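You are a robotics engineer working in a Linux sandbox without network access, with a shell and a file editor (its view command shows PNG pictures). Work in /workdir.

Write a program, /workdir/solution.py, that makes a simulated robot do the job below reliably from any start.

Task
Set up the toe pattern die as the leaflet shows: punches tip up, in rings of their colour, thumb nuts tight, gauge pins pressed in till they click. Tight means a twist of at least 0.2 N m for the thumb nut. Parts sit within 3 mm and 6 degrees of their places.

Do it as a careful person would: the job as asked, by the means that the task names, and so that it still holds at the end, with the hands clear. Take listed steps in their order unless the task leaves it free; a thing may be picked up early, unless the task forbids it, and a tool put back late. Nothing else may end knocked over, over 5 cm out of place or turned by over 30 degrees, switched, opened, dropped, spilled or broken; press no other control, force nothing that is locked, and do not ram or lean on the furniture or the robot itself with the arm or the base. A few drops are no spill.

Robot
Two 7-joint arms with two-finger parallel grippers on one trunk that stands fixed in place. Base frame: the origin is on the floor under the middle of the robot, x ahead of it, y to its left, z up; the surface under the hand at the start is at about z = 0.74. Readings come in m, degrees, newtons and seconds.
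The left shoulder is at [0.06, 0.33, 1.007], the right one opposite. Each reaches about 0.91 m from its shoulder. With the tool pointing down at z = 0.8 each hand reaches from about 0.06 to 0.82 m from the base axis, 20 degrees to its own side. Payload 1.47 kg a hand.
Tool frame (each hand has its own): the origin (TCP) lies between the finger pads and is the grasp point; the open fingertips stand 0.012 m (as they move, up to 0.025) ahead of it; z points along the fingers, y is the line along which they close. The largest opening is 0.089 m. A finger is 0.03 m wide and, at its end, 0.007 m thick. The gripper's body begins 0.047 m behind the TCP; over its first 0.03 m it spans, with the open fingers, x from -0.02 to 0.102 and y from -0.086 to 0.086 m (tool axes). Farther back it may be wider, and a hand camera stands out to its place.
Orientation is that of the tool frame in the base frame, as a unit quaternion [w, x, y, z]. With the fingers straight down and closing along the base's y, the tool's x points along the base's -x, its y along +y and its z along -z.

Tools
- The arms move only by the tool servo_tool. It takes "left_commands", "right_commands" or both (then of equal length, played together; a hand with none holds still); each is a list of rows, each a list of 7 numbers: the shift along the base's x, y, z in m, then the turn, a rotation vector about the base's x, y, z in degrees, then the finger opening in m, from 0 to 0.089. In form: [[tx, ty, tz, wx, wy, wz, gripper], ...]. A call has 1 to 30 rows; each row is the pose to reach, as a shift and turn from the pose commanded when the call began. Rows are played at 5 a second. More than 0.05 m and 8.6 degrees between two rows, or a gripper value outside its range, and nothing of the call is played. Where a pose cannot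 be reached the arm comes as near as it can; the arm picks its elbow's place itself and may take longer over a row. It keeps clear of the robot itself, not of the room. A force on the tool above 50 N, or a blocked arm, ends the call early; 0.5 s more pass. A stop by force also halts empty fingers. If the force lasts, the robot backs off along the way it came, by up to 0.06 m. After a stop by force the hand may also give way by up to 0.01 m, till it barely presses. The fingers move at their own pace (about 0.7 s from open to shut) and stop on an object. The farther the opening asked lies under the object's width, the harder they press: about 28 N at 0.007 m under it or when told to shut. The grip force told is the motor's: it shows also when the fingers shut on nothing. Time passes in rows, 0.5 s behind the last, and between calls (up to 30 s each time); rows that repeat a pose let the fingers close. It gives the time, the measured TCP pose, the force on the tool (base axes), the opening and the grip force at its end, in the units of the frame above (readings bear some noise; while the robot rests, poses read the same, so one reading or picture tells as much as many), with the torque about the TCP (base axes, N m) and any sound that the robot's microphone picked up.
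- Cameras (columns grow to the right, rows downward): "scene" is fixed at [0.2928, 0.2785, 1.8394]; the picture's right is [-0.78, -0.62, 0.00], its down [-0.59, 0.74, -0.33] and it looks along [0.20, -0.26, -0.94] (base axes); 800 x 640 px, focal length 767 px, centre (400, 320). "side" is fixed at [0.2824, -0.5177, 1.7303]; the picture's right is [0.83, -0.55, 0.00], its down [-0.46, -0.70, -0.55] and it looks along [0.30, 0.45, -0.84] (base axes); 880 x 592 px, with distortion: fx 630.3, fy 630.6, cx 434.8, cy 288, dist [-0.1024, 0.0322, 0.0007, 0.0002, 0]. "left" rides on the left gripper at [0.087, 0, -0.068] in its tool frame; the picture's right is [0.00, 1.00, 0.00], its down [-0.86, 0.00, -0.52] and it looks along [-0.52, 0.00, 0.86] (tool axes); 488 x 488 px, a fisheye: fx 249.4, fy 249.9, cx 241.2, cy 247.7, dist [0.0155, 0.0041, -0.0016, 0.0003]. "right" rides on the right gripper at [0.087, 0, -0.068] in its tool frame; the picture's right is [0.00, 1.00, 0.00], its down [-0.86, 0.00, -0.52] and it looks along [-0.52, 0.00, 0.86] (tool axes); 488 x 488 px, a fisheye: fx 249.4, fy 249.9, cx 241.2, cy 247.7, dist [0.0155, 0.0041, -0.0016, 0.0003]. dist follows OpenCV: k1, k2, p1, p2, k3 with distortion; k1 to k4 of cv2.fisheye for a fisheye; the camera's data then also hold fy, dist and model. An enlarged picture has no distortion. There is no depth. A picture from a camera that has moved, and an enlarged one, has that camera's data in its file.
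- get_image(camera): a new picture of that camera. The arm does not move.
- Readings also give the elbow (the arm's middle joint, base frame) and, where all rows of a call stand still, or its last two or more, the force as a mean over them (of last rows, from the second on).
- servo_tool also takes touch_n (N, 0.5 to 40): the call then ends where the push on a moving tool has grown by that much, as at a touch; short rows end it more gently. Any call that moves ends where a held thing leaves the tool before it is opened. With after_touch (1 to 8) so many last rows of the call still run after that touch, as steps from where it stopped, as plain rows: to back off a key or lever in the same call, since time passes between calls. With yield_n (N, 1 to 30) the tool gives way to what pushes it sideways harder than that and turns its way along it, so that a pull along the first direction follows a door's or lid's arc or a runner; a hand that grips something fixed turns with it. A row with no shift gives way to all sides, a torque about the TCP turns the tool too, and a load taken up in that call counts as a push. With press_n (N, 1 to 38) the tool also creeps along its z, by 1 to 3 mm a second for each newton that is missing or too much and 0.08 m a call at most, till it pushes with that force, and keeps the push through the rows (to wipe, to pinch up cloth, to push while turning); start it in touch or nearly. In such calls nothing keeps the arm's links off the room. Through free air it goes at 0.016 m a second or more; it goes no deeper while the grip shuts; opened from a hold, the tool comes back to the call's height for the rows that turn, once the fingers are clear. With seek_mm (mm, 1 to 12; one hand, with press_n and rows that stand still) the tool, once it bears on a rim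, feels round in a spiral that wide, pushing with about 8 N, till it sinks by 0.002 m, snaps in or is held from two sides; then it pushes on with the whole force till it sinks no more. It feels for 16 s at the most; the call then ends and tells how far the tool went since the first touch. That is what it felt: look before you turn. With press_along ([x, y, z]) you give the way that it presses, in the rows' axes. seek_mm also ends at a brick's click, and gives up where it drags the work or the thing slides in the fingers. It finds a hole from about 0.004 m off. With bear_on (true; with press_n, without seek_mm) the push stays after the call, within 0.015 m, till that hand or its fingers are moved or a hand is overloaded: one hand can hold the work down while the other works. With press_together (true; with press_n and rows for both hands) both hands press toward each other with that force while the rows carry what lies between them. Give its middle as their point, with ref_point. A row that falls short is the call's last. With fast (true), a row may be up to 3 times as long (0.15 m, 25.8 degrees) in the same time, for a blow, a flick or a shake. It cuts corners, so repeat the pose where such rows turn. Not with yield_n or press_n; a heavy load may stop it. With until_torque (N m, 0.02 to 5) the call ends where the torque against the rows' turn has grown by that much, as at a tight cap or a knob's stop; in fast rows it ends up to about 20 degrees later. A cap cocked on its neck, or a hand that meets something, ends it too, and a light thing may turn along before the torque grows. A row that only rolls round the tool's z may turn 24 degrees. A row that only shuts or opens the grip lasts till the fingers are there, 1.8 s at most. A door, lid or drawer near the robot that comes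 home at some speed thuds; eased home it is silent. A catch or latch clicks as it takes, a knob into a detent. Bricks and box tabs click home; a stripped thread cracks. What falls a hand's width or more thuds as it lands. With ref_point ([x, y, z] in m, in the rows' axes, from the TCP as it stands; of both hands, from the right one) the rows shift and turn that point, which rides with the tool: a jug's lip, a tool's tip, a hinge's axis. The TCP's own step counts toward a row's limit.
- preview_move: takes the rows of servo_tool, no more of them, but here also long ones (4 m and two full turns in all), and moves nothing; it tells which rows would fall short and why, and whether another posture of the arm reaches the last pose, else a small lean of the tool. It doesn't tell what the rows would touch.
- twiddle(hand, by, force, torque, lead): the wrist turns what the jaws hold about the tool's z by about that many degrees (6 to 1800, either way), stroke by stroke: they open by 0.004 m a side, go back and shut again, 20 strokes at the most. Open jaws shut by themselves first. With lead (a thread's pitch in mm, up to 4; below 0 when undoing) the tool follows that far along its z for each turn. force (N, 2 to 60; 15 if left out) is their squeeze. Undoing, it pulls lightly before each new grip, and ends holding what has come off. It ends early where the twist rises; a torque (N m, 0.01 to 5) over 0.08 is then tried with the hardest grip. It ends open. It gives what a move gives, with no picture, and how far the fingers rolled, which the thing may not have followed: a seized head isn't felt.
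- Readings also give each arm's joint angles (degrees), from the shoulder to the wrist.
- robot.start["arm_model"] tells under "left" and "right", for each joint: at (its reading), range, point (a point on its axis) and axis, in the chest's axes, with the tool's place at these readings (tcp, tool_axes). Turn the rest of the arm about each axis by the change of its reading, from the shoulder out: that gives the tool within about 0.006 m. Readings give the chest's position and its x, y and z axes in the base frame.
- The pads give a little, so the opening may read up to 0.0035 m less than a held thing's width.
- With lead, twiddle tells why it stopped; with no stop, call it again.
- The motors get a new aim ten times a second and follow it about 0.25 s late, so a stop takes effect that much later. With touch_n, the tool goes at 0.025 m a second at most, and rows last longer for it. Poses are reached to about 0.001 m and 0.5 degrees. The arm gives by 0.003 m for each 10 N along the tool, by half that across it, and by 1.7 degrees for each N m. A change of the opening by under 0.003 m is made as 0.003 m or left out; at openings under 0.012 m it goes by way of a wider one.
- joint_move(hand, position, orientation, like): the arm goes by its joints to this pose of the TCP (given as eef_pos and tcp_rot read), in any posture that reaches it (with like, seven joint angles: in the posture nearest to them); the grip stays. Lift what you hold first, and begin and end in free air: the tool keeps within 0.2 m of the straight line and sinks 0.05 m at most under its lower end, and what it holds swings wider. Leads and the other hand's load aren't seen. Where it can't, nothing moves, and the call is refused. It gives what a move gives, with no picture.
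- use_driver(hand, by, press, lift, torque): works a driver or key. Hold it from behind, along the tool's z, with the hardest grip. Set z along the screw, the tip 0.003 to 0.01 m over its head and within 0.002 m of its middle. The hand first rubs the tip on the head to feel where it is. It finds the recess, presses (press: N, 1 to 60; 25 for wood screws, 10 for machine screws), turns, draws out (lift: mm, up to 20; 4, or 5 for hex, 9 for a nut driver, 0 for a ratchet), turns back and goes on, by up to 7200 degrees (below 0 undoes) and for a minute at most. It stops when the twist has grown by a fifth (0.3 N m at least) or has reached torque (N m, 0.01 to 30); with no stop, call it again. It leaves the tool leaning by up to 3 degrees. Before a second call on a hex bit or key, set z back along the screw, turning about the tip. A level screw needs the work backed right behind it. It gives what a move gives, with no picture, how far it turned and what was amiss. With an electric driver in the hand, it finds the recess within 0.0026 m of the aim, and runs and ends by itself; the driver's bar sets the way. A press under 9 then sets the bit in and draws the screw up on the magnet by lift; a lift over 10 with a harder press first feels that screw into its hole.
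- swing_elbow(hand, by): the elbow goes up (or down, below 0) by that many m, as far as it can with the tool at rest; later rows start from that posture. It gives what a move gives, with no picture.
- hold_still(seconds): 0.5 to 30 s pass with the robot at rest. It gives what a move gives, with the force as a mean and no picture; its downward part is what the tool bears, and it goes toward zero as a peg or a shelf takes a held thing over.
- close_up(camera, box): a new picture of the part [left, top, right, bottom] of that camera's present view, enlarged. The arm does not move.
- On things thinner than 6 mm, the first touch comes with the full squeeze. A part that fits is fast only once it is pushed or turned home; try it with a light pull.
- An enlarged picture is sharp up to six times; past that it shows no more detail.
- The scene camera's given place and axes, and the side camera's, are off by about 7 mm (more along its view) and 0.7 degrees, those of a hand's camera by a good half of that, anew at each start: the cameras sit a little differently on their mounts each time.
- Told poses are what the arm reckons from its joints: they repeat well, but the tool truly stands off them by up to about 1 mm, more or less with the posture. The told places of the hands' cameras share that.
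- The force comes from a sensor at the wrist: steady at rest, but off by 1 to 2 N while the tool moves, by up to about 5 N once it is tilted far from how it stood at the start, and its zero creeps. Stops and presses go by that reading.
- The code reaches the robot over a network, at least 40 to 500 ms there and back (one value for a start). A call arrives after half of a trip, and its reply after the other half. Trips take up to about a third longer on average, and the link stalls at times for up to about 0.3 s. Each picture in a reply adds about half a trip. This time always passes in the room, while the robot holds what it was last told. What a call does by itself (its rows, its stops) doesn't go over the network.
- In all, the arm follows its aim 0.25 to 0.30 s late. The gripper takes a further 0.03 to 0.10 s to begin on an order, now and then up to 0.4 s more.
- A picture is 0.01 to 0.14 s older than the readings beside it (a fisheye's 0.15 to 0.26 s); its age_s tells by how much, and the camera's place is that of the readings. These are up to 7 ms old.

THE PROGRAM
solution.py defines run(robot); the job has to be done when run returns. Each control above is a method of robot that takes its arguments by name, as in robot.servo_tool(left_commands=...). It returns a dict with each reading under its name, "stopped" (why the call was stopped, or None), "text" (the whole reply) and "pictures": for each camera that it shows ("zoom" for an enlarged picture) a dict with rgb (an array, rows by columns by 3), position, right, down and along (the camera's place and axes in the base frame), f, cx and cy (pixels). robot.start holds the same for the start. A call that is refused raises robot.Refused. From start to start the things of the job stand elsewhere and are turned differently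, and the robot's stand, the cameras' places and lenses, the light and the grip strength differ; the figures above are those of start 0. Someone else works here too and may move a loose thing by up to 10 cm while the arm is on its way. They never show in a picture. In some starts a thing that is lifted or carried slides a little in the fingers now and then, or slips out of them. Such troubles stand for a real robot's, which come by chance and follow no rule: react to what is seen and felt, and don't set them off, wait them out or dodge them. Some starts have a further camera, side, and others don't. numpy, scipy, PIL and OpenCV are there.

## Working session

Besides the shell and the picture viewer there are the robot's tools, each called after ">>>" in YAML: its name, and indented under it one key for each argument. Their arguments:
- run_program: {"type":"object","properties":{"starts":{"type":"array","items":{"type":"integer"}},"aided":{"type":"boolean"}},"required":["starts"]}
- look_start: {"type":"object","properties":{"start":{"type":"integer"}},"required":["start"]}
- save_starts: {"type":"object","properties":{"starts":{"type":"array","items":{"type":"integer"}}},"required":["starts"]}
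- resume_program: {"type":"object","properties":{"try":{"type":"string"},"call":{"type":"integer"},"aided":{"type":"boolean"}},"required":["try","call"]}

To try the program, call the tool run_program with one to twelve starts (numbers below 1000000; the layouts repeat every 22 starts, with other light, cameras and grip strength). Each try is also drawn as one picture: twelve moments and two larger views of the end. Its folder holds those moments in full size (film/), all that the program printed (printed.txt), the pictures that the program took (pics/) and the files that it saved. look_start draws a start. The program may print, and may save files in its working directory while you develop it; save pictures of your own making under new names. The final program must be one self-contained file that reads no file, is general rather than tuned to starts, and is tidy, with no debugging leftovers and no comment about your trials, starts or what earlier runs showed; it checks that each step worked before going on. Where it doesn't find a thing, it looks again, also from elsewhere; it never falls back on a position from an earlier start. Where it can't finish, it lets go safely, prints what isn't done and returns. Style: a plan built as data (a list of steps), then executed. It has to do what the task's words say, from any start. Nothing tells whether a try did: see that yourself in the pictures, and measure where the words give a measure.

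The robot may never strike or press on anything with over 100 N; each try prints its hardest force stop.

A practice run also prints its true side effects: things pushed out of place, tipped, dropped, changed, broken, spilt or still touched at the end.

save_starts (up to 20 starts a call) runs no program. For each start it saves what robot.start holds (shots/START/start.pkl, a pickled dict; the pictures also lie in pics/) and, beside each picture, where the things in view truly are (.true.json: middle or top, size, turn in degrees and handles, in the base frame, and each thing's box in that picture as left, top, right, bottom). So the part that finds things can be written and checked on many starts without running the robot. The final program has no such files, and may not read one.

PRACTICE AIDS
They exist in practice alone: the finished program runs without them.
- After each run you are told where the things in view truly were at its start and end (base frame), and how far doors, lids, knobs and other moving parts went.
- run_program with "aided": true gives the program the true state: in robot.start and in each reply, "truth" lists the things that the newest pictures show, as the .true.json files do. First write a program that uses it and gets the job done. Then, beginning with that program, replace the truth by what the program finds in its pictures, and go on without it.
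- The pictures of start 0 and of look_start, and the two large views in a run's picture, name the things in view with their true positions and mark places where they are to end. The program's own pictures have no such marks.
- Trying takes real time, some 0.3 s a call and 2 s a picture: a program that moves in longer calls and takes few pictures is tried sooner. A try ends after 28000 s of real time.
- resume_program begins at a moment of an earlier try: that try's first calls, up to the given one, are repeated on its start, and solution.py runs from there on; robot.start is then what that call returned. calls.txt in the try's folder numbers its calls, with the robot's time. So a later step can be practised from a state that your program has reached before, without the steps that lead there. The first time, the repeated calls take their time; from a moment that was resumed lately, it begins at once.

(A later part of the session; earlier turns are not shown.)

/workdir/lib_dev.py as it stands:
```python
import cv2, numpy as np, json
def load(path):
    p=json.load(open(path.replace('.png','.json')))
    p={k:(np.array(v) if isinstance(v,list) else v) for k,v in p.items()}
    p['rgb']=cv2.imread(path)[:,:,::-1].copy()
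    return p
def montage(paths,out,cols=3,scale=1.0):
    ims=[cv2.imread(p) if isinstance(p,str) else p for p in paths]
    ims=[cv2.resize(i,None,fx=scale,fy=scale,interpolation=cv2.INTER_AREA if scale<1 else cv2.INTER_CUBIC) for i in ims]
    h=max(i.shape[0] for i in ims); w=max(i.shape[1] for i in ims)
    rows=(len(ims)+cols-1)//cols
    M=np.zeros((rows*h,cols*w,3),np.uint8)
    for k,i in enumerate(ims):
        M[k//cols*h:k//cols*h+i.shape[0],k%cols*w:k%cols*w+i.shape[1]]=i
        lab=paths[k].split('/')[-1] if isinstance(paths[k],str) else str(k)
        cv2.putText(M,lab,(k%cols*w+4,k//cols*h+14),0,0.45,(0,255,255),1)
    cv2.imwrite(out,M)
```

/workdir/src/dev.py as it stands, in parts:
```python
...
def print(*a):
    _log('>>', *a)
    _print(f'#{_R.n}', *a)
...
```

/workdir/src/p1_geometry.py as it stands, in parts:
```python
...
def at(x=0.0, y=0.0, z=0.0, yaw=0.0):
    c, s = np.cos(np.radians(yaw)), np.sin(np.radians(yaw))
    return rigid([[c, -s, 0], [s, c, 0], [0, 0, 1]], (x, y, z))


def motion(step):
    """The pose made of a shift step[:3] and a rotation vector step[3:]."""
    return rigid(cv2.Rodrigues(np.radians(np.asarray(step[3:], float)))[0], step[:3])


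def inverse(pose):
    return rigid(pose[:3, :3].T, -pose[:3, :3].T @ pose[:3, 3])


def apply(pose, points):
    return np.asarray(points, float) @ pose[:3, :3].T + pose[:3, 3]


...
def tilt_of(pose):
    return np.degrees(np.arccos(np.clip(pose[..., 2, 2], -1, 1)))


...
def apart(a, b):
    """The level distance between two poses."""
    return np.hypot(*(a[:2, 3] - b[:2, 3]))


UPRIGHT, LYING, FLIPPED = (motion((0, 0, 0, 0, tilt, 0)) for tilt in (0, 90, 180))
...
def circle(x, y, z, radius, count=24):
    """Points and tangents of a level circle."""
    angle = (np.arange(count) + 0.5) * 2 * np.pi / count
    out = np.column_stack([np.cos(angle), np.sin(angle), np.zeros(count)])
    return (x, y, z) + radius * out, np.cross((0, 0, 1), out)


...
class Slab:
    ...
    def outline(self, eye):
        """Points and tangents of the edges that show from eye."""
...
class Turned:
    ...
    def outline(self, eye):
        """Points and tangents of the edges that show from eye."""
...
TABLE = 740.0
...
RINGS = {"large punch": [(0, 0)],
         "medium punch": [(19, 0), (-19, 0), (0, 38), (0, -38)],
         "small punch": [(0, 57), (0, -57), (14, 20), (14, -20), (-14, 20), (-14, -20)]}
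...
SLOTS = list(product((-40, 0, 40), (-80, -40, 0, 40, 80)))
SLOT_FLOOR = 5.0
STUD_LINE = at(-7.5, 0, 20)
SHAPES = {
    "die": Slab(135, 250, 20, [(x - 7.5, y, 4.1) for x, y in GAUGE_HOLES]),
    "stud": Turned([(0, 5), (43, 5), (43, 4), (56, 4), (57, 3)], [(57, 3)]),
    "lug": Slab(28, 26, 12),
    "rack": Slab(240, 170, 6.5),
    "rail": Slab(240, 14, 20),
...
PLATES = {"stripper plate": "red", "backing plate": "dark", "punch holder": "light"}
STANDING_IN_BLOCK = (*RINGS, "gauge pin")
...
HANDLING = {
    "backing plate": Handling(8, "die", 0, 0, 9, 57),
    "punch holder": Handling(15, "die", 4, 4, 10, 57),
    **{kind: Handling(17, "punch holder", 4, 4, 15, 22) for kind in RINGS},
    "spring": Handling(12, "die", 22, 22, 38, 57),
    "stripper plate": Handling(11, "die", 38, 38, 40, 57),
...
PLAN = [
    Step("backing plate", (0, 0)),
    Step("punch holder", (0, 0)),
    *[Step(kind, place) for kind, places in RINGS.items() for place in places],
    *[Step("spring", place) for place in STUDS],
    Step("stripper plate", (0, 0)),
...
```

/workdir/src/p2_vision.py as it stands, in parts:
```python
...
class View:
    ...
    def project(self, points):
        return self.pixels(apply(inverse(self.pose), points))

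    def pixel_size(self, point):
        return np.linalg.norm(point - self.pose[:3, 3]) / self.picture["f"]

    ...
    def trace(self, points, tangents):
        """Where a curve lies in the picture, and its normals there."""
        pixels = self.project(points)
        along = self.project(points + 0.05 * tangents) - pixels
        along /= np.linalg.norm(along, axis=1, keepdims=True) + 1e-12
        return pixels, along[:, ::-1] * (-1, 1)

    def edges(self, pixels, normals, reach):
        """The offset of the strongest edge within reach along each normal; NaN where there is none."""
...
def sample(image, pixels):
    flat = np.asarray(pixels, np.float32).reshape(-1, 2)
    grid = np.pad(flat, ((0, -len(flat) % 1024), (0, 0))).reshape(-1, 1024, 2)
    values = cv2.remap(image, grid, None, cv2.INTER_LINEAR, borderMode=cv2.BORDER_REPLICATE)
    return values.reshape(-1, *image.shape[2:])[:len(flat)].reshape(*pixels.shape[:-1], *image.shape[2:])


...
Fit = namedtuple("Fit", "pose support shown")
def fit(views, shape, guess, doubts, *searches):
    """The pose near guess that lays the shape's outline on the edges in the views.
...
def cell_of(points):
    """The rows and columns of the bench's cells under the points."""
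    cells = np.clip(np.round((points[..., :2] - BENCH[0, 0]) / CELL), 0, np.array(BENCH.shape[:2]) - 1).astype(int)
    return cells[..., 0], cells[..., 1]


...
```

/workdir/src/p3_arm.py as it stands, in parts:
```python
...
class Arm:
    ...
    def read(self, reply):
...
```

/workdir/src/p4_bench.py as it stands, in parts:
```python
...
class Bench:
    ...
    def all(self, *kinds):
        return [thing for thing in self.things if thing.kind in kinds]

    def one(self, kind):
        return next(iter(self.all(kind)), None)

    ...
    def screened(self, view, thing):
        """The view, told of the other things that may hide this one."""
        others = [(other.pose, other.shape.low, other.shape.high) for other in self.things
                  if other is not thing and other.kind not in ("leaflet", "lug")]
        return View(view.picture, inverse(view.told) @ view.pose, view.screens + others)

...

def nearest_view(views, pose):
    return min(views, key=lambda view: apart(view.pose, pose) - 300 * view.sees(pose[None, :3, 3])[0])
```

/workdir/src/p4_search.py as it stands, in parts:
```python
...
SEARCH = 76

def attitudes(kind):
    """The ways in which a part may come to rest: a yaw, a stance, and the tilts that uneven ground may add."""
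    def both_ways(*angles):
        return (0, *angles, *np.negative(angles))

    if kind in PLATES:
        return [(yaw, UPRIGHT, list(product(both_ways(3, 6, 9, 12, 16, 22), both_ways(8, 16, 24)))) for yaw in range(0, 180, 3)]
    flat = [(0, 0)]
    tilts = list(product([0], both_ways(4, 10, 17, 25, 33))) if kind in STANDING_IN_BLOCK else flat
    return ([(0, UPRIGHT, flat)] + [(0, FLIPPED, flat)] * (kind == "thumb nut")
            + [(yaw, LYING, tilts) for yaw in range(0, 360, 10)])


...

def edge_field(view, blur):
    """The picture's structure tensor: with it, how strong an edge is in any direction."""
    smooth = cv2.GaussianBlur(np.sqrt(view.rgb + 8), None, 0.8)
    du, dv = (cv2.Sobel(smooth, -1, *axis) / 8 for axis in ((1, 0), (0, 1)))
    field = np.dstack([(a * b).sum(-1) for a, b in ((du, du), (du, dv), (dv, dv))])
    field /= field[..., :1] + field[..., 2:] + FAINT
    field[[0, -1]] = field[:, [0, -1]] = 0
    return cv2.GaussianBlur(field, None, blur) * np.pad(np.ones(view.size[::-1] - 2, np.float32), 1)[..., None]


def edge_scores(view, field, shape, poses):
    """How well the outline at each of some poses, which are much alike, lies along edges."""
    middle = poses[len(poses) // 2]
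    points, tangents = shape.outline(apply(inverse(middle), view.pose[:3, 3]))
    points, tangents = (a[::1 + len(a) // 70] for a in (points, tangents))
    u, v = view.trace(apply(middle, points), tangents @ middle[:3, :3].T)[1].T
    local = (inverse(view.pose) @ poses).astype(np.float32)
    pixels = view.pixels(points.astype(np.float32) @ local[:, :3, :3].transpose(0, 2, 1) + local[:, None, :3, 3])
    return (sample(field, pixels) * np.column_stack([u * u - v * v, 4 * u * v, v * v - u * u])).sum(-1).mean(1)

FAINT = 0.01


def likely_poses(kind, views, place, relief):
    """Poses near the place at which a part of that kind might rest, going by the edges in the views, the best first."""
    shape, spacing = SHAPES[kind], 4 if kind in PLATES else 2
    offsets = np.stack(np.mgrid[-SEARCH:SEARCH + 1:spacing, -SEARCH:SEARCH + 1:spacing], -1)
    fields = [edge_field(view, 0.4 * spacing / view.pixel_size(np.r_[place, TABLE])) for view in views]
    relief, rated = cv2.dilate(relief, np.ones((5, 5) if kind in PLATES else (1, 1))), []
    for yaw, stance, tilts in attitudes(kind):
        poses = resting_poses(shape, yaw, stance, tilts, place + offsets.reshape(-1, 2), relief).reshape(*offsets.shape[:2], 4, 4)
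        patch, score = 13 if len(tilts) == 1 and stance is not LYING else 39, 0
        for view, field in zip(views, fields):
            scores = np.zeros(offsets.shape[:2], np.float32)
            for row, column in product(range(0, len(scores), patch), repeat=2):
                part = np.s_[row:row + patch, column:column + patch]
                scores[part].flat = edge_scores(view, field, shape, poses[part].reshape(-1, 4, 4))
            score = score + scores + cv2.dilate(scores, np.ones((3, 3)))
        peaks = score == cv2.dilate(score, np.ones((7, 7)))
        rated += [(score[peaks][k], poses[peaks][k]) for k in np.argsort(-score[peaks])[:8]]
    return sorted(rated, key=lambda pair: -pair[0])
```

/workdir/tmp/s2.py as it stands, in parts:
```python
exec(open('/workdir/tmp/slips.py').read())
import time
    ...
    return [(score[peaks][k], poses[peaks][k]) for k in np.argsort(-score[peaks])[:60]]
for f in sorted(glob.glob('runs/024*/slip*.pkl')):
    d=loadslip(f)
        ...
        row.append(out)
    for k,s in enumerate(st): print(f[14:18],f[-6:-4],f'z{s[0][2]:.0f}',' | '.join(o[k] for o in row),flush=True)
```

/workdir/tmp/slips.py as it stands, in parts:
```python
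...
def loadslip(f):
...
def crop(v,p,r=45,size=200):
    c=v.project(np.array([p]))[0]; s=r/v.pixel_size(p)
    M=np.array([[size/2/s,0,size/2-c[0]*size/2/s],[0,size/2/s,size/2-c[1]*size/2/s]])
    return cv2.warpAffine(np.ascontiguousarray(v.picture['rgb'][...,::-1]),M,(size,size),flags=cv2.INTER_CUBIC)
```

```bash
cd /workdir && python3 - <<'EOF'
p='src/p4_search.py'
s=open(p).read()
i=s.index("def edge_field")
s=s[:i]+'''def edge_field(view, blur):
    """The picture's structure tensor, which tells for any direction how clearly an edge runs in it."""
    smooth = cv2.GaussianBlur(np.sqrt(view.rgb + 8), None, 0.8)
    du, dv = (cv2.Sobel(smooth, -1, *axis) / 8 for axis in ((1, 0), (0, 1)))
    field = np.dstack([(a * b).sum(-1) for a, b in ((du, du), (du, dv), (dv, dv))])
    field = cv2.GaussianBlur(field / (field[..., :1] + field[..., 2:] + 0.01), None, blur)
    field[[0, -1]] = field[:, [0, -1]] = 0
    return field


def edge_scores(view, field, shape, poses):
    """How well the outline at each of some poses, which are much alike, lies along edges."""
    middle = poses[len(poses) // 2]
    points, tangents = shape.outline(apply(inverse(middle), view.pose[:3, 3]))
    points, tangents = (a[::1 + len(a) // 70] for a in (points, tangents))
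    u, v = view.trace(apply(middle, points), tangents @ middle[:3, :3].T)[1].T
    local = (inverse(view.pose) @ poses).astype(np.float32)
    pixels = view.pixels(points.astype(np.float32) @ local[:, :3, :3].transpose(0, 2, 1) + local[:, None, :3, 3])
    return (sample(field, pixels) * np.column_stack([u * u - v * v, 4 * u * v, v * v - u * u])).sum(-1).mean(1)


def likely_poses(shape, way, views, place, relief):
    """The poses near the place in which the shape may best rest in that way, going by the edges in the views."""
    offsets = np.stack(np.mgrid[-SEARCH:SEARCH + 1:way.spacing, -SEARCH:SEARCH + 1:way.spacing], -1)
    fields = [edge_field(view, 0.35 * way.spacing / view.pixel_size(np.r_[place, TABLE])) for view in views]
    rated = []
    for yaw in way.yaws:
        poses = resting_poses(shape, yaw, way, place + offsets.reshape(-1, 2), relief).reshape(*offsets.shape[:2], 4, 4)
        patch, score = 17 if len(way.yaws) == 1 else 39, 0
        for view, field in zip(views, fields):
            scores = np.zeros(offsets.shape[:2], np.float32)
            for row, column in product(range(0, len(scores), patch), repeat=2):
                part = np.s_[row:row + patch, column:column + patch]
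                scores[part].flat = edge_scores(view, field, shape, poses[part].reshape(-1, 4, 4))
            score = score + scores + 2 * cv2.dilate(scores, np.ones((3, 3)))
        peaks = score == cv2.dilate(score, np.ones((9, 9)))
        rated += [(score[peaks][k], poses[peaks][k]) for k in np.argsort(-score[peaks])[:6]]
    return [pose for _, pose in sorted(rated, key=lambda pair: -pair[0])[:6 if len(way.yaws) == 1 else 14]]


def sighting(shape, views, guess):
    """A guessed pose made to fit all views, with the support that they give it, the weaker one counting most."""
    plate, level = isinstance(shape, Slab), abs(np.sin(np.radians(2 * tilt_of(guess)))) < 0.01
    loose = 1 if plate or not level else 0.2
    searches = [(4, 4, 0, 0, 0, 2), (0, 0, 4, 3, 8, 0)] if plate else [(2, 2, 0, 0, 0, 6 * (45 < tilt_of(guess) < 135))]
    pose = fit(views, shape, guess, (3, 3, 4 * loose, 4 * loose * plate, 5 * loose, 5), *searches).pose
    fits = [fit([view], shape, pose, (1, 1, 0.1, 0.5, 0.5, 1)) for view in views]
    supports = [found.support * min(found.shown / 50, 1) for found in fits]
    return Fit(pose, (min(supports) + np.mean(supports)) / 2, sum(found.shown for found in fits))
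'''
i=s.index("def attitudes"); j=s.index("def edge_field")
s=s[:i]+'''# A way to rest: a stance at any of some yaws, the tilts that uneven ground may add, and how finely it is sought.
Way = namedtuple("Way", "stance yaws tilts spacing")


def ways_to_rest(kind):
    def both_ways(*angles):
        return (0, *angles, *np.negative(angles))

    if kind in PLATES:
        return [Way(UPRIGHT, range(0, 180, 3), list(product(both_ways(3, 6, 9, 12, 16, 22), both_ways(8, 16, 24))), 4)]
    tilts = both_ways(4, 10, 17, 25, 33) if kind in STANDING_IN_BLOCK else [0]
    return [Way(UPRIGHT, [0], [(0, 0)], 1), Way(LYING, range(0, 360, 10), list(product([0], tilts)), 2),
            *[Way(FLIPPED, [0], [(0, 0)], 1)] * (kind == "thumb nut")]


def resting_poses(shape, yaw, way, places, relief):
    """For each place (x, y), the pose with the shape's middle there and as low as the relief lets it sink."""
    turns = np.array([at(yaw=yaw) @ motion((0, 0, 0, *tilt, 0)) @ way.stance @ at(z=-shape.height / 2) for tilt in way.tilts])
    bearings = np.array([apply(turn, shape.bearings) for turn in turns], np.float32)
    ground = relief[cell_of(places[:, None] + bearings[0, :, :2])]
    heights = np.array([(ground - points[:, 2]).max(1) for points in bearings])
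    lowest = (heights.T + 0.02 * abs(np.array(way.tilts)).sum(1)).argmin(1)
    poses = turns[lowest]
    poses[:, :3, 3] += np.column_stack([places, heights[lowest, np.arange(len(places))]])
    return poses


'''+s[j:]
open(p,'w').write(s)
b='src/p4_bench.py'
s=open(b).read()
s=s.replace('''

def nearest_view(''','''
    def sockets(self, kind):
        """The poses in free holes or on studs into which a part of that kind may have fallen."""
        die, block = self.one("die").pose @ STUD_LINE, self.one("block")
        poses = [die @ at(*step.place, HANDLING[kind].drop if kind == "gauge pin" else HANDLING[kind].rest)
                 for step in PLAN if step.kind == kind or kind in RINGS and step.kind in RINGS]
        if kind in STANDING_IN_BLOCK and block:
            poses += [block.pose @ at(*slot, SLOT_FLOOR) for slot in SLOTS]
        return [pose for pose in poses if all(apart(pose, other.pose) > 6 for other in self.all(kind, *STANDING_IN_BLOCK))]

    def fallen(self, kind, views, place):
        shape, relief = SHAPES[kind], self.relief()
        if kind in PLATES:
            relief = cv2.dilate(relief, np.ones((5, 5)))
        guesses = [pose for way in ways_to_rest(kind) for pose in likely_poses(shape, way, views, place, relief)]
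        guesses += [pose for pose in self.sockets(kind) if apart(pose, at(*place)) < SEARCH]
        views = [self.screened(view, None) for view in views]
        return sorted((sighting(shape, views, guess) for guess in guesses), key=lambda found: -found.support)


def nearest_view(''')
open(b,'w').write(s)
EOF
cat > tmp/s3.py <<'EOF'
exec(open('/workdir/tmp/slips.py').read())
import time
fs=sorted(glob.glob(sys.argv[3]+'/slip*.pkl'))[int(sys.argv[1])::int(sys.argv[2])]
for f in fs:
    d=loadslip(f); sh=SHAPES[d['kind']]
    t=time.time(); L=d['bench'].fallen(d['kind'],d['views'],d['place']); t=time.time()-t
    st=[s for s in d['strays'] if (abs(s[0][:2]-d['place'])<SEARCH+3).all()]
    def lab(F):
        c=apply(F.pose,(0,0,sh.height/2))
        m=[k for k,s in enumerate(st) if np.linalg.norm(s[0]-c)<4]
        return f"{F.support:.2f}{'*' if m else ' '}t{tilt_of(F.pose):.0f}z{c[2]:.0f}",c
    out=[];cs=[]
    for F in L:
        l,c=lab(F)
        if all(np.linalg.norm(c-x)>6 for x in cs): out.append(l); cs.append(c)
    print(f[14:18],f[-6:-4],d['kind'][:7],f'{t:.0f}s',[f'{s[0][2]:.0f}' for s in st],'  '.join(out[:4]),flush=True)
    ims=[]
    for v in d['views']:
        im=np.ascontiguousarray(v.picture['rgb'][...,::-1])
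        for u in v.project(apply(L[0].pose,sh.outline(apply(inverse(L[0].pose),v.pose[:3,3]))[0])): cv2.circle(im,(int(u[0]*16),int(u[1]*16)),12,(0,0,255),-1,cv2.LINE_AA,4)
        v.picture['rgb']=im[...,::-1]; ims.append(crop(v,cs[0],max(30,sh.high[1]*1.2,sh.height*.7),130))
    im=np.hstack(ims); cv2.putText(im,f"{f[14:18]}/{f[-6:-4]} {out[0]}",(4,124),0,0.42,(0,255,255),1); cv2.imwrite(f'tmp/find/{d["kind"][:2]}_{f[5:8]}_{f[14:18]}_{f[-6:-4]}.png',im)
EOF
mkdir -p tmp/find; export OMP_NUM_THREADS=1; (python3 tmp/s3.py 0 2 'runs/024*' > tmp/o1.txt &  python3 tmp/s3.py 1 2 'runs/024*' > tmp/o2.txt; wait); cat tmp/o1.txt tmp/o2.txt | sort | tr -d "'"
```

```text
1002 02 large p 8s [] 0.63 t90z762  0.53 t91z762  0.50 t90z786  0.44 t91z762
1002 03 medium  7s [762] 0.82*t90z762  0.36 t90z762  0.30 t121z787  0.26 t0z778
1002 04 medium  9s [] 0.49 t90z784  0.48 t89z764  0.46 t90z785  0.43 t91z785
1002 06 medium  8s [] 0.51 t90z785  0.43 t90z764  0.42 t91z765  0.41 t90z785
1002 07 small p 7s [778] 0.68*t0z777  0.52 t90z745  0.45 t90z742  0.38 t90z761
1002 08 small p 7s [778] 0.56*t1z777  0.41 t90z761  0.37 t121z797  0.36 t91z763
1002 09 small p 7s [744] 0.61 t90z745  0.58*t91z743  0.41 t90z784  0.40 t0z762
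1002 10 small p 8s [802] 0.56 t90z764  0.56*t0z801  0.56 t90z762  0.49 t90z764
1002 11 small p 8s [802] 0.53 t91z765  0.53 t90z785  0.50*t0z802  0.48 t91z763
1002 12 small p 8s [802] 0.60 t90z785  0.55 t90z785  0.54 t90z765  0.49 t89z763
1002 14 spring 5s [] 0.31 t90z750  0.28 t90z750  0.28 t91z752  0.20 t89z793
1002 16 thumb n 7s [] 0.80 t0z748  0.38 t92z755  0.36 t89z755  0.25 t180z791
1002 18 gauge p 7s [] 0.33 t0z813  0.32 t56z785  0.31 t85z787  0.31 t83z785
1002 19 gauge p 7s [] 0.49 t85z745  0.38 t83z745  0.34 t0z813  0.34 t2z812
1003 02 large p 6s [] 0.54 t89z761  0.46 t89z761  0.43 t89z742  0.36 t0z801
1003 04 medium  8s [786] 0.76*t89z786  0.47 t90z785  0.45 t1z780  0.44 t90z785
1003 05 medium  6s [] 0.70 t90z744  0.38 t91z745  0.35 t91z764  0.34 t2z779
1003 06 medium  8s [786, 802] 0.76*t0z802  0.74*t89z786  0.58 t90z765  0.56 t90z764
1003 08 small p 8s [802] 0.64*t0z802  0.62 t90z786  0.55 t0z802  0.47 t91z787
1003 09 small p 7s [778] 0.56 t90z744  0.47 t0z803  0.41*t0z778  0.34 t90z742
1003 14 spring 5s [748] 0.96*t0z748  0.23 t0z746  0.15 t0z766  0.12 t0z748
1003 15 strippe 10s [763] 0.61*t1z763  0.40 t4z763  0.38 t2z762  0.36 t3z763
1003 16 thumb n 9s [] 0.89 t0z748  0.46 t90z754  0.40 t179z791  0.37 t0z791
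1003 19 gauge p 8s [] 0.69 t89z766  0.58 t0z814  0.42 t85z787  0.40 t108z775
1005 02 large p 8s [764] 0.61*t89z764  0.55 t91z763  0.49 t89z764  0.46 t0z802
1005 03 medium  8s [802] 0.77*t0z802  0.48 t90z786  0.46 t87z762  0.44 t0z783
1005 04 medium  8s [802, 784] 0.77*t0z784  0.70*t0z802  0.55 t88z762  0.53 t91z784
1005 05 medium  7s [802, 784, 786] 0.68*t0z802  0.59*t0z783  0.59 t90z764  0.54*t91z787
1005 06 medium  7s [802, 784, 780, 786] 0.71*t0z780  0.68*t0z802  0.61*t0z784  0.57 t91z765
1005 07 small p 7s [744] 0.59 t91z787  0.57 t90z763  0.55 t91z787  0.51*t91z744
1005 08 small p 6s [744] 0.59 t89z743  0.59*t91z744  0.51 t90z762  0.51 t0z760
1005 09 small p 7s [778] 0.62 t90z762  0.62*t0z778  0.49 t90z762  0.45 t91z761
1005 10 small p 7s [744] 0.59 t91z786  0.59 t90z764  0.57*t91z743  0.49 t0z803
1005 11 small p 6s [744, 744, 778] 0.65*t0z777  0.61*t91z742  0.56*t90z743  0.50 t90z764
1005 12 small p 7s [744, 778, 744, 778, 762] 0.70*t0z778  0.61*t88z760  0.61*t0z777  0.52*t91z746
1005 13 spring 5s [748] 0.94*t0z747  0.38 t89z750  0.27 t0z766  0.25 t1z748
1005 14 spring 5s [748, 748] 0.94*t0z748  0.94*t0z748  0.34 t1z767  0.25 t1z760
1005 16 thumb n 8s [] 0.68 t1z790  0.40 t1z769  0.39 t88z796  0.38 t2z791
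1005 17 thumb n 8s [] 0.77 t0z748  0.45 t90z752  0.38 t90z754  0.37 t0z792
1005 18 gauge p 8s [] 0.43 t83z765  0.38 t88z787  0.36 t89z766  0.35 t0z814
1008 02 large p 7s [778] 0.64*t0z777  0.54 t90z761  0.50 t90z762  0.48 t117z807
1008 04 medium  8s [764] 0.60*t90z764  0.54 t91z763  0.44 t90z785  0.43 t121z774
1008 07 small p 7s [744] 0.75 t90z764  0.59*t89z742  0.49 t118z791  0.45 t90z786
1008 09 small p 7s [765] 0.52 t91z762  0.50 t89z762  0.50 t1z778  0.48 t91z762
1008 10 small p 7s [786] 0.76 t90z764  0.52 t90z786  0.48 t121z776  0.45 t88z763
1008 12 small p 7s [] 0.54 t89z762  0.49 t89z761  0.48 t91z762  0.42 t1z778
1008 13 spring 5s [790] 0.92*t0z789  0.32 t86z762  0.32 t90z792  0.31 t89z793
1008 16 thumb n 8s [] 0.77 t1z812  0.38 t91z813  0.36 t91z813  0.31 t89z818
1008 17 thumb n 8s [] 0.50 t86z773  0.38 t89z818  0.37 t86z818  0.37 t89z766
1008 18 gauge p 7s [] 0.56 t86z767  0.32 t85z764  0.27 t0z791  0.26 t83z766
1011 02 large p 8s [786] 0.76*t89z786  0.62 t89z761  0.57 t91z764  0.46 t91z765
1011 03 medium  8s [802] 0.80*t0z802  0.66 t89z786  0.42 t90z786  0.41 t1z784
1011 04 medium  7s [744, 802] 0.86*t89z744  0.73*t0z802  0.66 t90z786  0.55 t91z764
1011 05 medium  8s [802] 0.74*t0z802  0.62 t89z786  0.48 t90z764  0.46 t2z780
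1011 06 medium  7s [744, 764, 802] 0.81*t90z763  0.79*t90z743  0.70*t0z802  0.64 t90z786
1011 07 small p 6s [744] 0.69 t90z744  0.64 t90z744  0.60 t90z764  0.56*t89z743
1011 09 small p 8s [786] 0.75*t90z785  0.74 t91z787  0.47 t90z764  0.46 t1z803
1011 10 small p 7s [760] 0.70*t0z759  0.64 t90z785  0.62 t90z764  0.61 t90z744
1011 12 small p 7s [786, 780] 0.94*t90z785  0.81 t89z744  0.68 t90z785  0.62*t0z779
1011 13 spring 5s [790] 0.90*t0z790  0.40 t89z770  0.37 t90z794  0.36 t91z783
1011 14 spring 5s [790, 790] 0.98*t0z790  0.94*t0z790  0.46 t87z771  0.38 t87z772
1011 17 thumb n 8s [] 0.82 t0z812  0.39 t87z774  0.36 t90z773  0.33 t91z772
1011 19 gauge p 7s [] 0.55 t84z745  0.50 t99z753  0.41 t89z746  0.37 t85z745
1014 02 large p 6s [765] 0.64*t1z764  0.57 t89z757  0.54 t56z755  0.53 t91z757
1014 05 medium  7s [] 0.56 t90z784  0.54 t89z762  0.53 t91z764  0.53 t91z765
1014 06 medium  6s [744] 0.76*t90z744  0.53 t111z750  0.52 t119z748  0.51 t89z760
1014 07 small p 7s [744] 0.71 t89z743  0.55*t91z745  0.54 t90z744  0.50 t120z753
1014 13 spring 5s [] 0.40 t92z782  0.39 t92z769  0.36 t93z762  0.32 t87z770
1014 14 spring 5s [771] 0.84*t89z771  0.51 t90z751  0.33 t0z760  0.27 t1z748
1014 16 thumb n 9s [] 0.58 t91z774  0.40 t89z804  0.37 t0z770  0.36 t89z773
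1014 17 thumb n 8s [] 0.78 t1z748  0.43 t180z761  0.43 t1z767  0.42 t89z755
1014 18 gauge p 7s [] 0.65 t124z762  0.32 t83z765  0.32 t80z762  0.28 t88z744
1017 04 medium  8s [744] 0.73*t91z744  0.47 t90z763  0.46 t90z763  0.46 t88z762
1017 05 medium  7s [802] 0.71*t0z802  0.57 t90z744  0.51 t90z764  0.50 t90z764
1017 08 small p 7s [762] 0.55 t91z761  0.53*t91z763  0.41 t90z762  0.39 t90z756
1017 12 small p 7s [762, 762] 0.59*t89z761  0.59*t90z762  0.47 t1z803  0.38 t90z786
1017 16 thumb n 8s [] 0.40 t88z774  0.31 t180z791  0.28 t180z791  0.27 t89z812
1017 17 thumb n 8s [] 0.73 t179z769  0.32 t91z782  0.32 t89z775  0.28 t91z798
1017 18 gauge p 7s [] 0.54 t87z747  0.29 t90z764  0.27 t86z746  0.26 t87z764
1017 19 gauge p 7s [] 0.54 t87z765  0.34 t0z829  0.32 t121z760  0.29 t0z814
1020 02 large p 7s [802] 0.61*t0z801  0.59 t89z761  0.56 t91z764  0.55 t91z763
1020 03 medium  8s [802] 0.65*t0z801  0.56 t1z802  0.51 t90z766  0.48 t90z784
1020 04 medium  6s [744] 0.90*t90z743  0.50 t0z803  0.36 t90z760  0.32 t0z802
1020 06 medium  6s [744, 744] 0.93*t90z743  0.76*t90z743  0.58 t1z802  0.38 t119z751
1020 07 small p 6s [744] 0.83 t90z743  0.79 t90z744  0.49 t90z743  0.48*t91z745
1020 08 small p 7s [744] 0.58*t90z743  0.50 t90z744  0.41 t91z761  0.37 t91z745
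1020 09 small p 6s [744, 762] 0.78 t89z744  0.71*t89z762  0.64 t86z744  0.54*t90z744
1020 10 small p 7s [786] 0.73*t90z785  0.52 t91z765  0.50 t90z785  0.48 t91z765
1020 11 small p 7s [780, 786] 0.81*t91z786  0.63*t0z779  0.50 t2z801  0.50 t90z784
1020 13 spring 5s [748] 0.95*t0z748  0.23 t0z759  0.20 t93z751  0.17 t0z748
1020 14 spring 5s [790] 0.90*t0z789  0.44 t91z792  0.40 t90z792  0.36 t89z781
1020 15 strippe 7s [763] 0.61*t1z763  0.21 t2z763  0.18 t20z752  0.15 t0z763
1020 17 thumb n 7s [] 0.35 t87z754  0.31 t89z796  0.26 t179z791  0.26 t91z754
1020 18 gauge p 7s [] 0.72 t84z766  0.36 t94z749  0.34 t84z790  0.32 t85z764
1020 19 gauge p 7s [] 0.75 t85z765  0.62 t90z746  0.43 t0z813  0.29 t89z787
```

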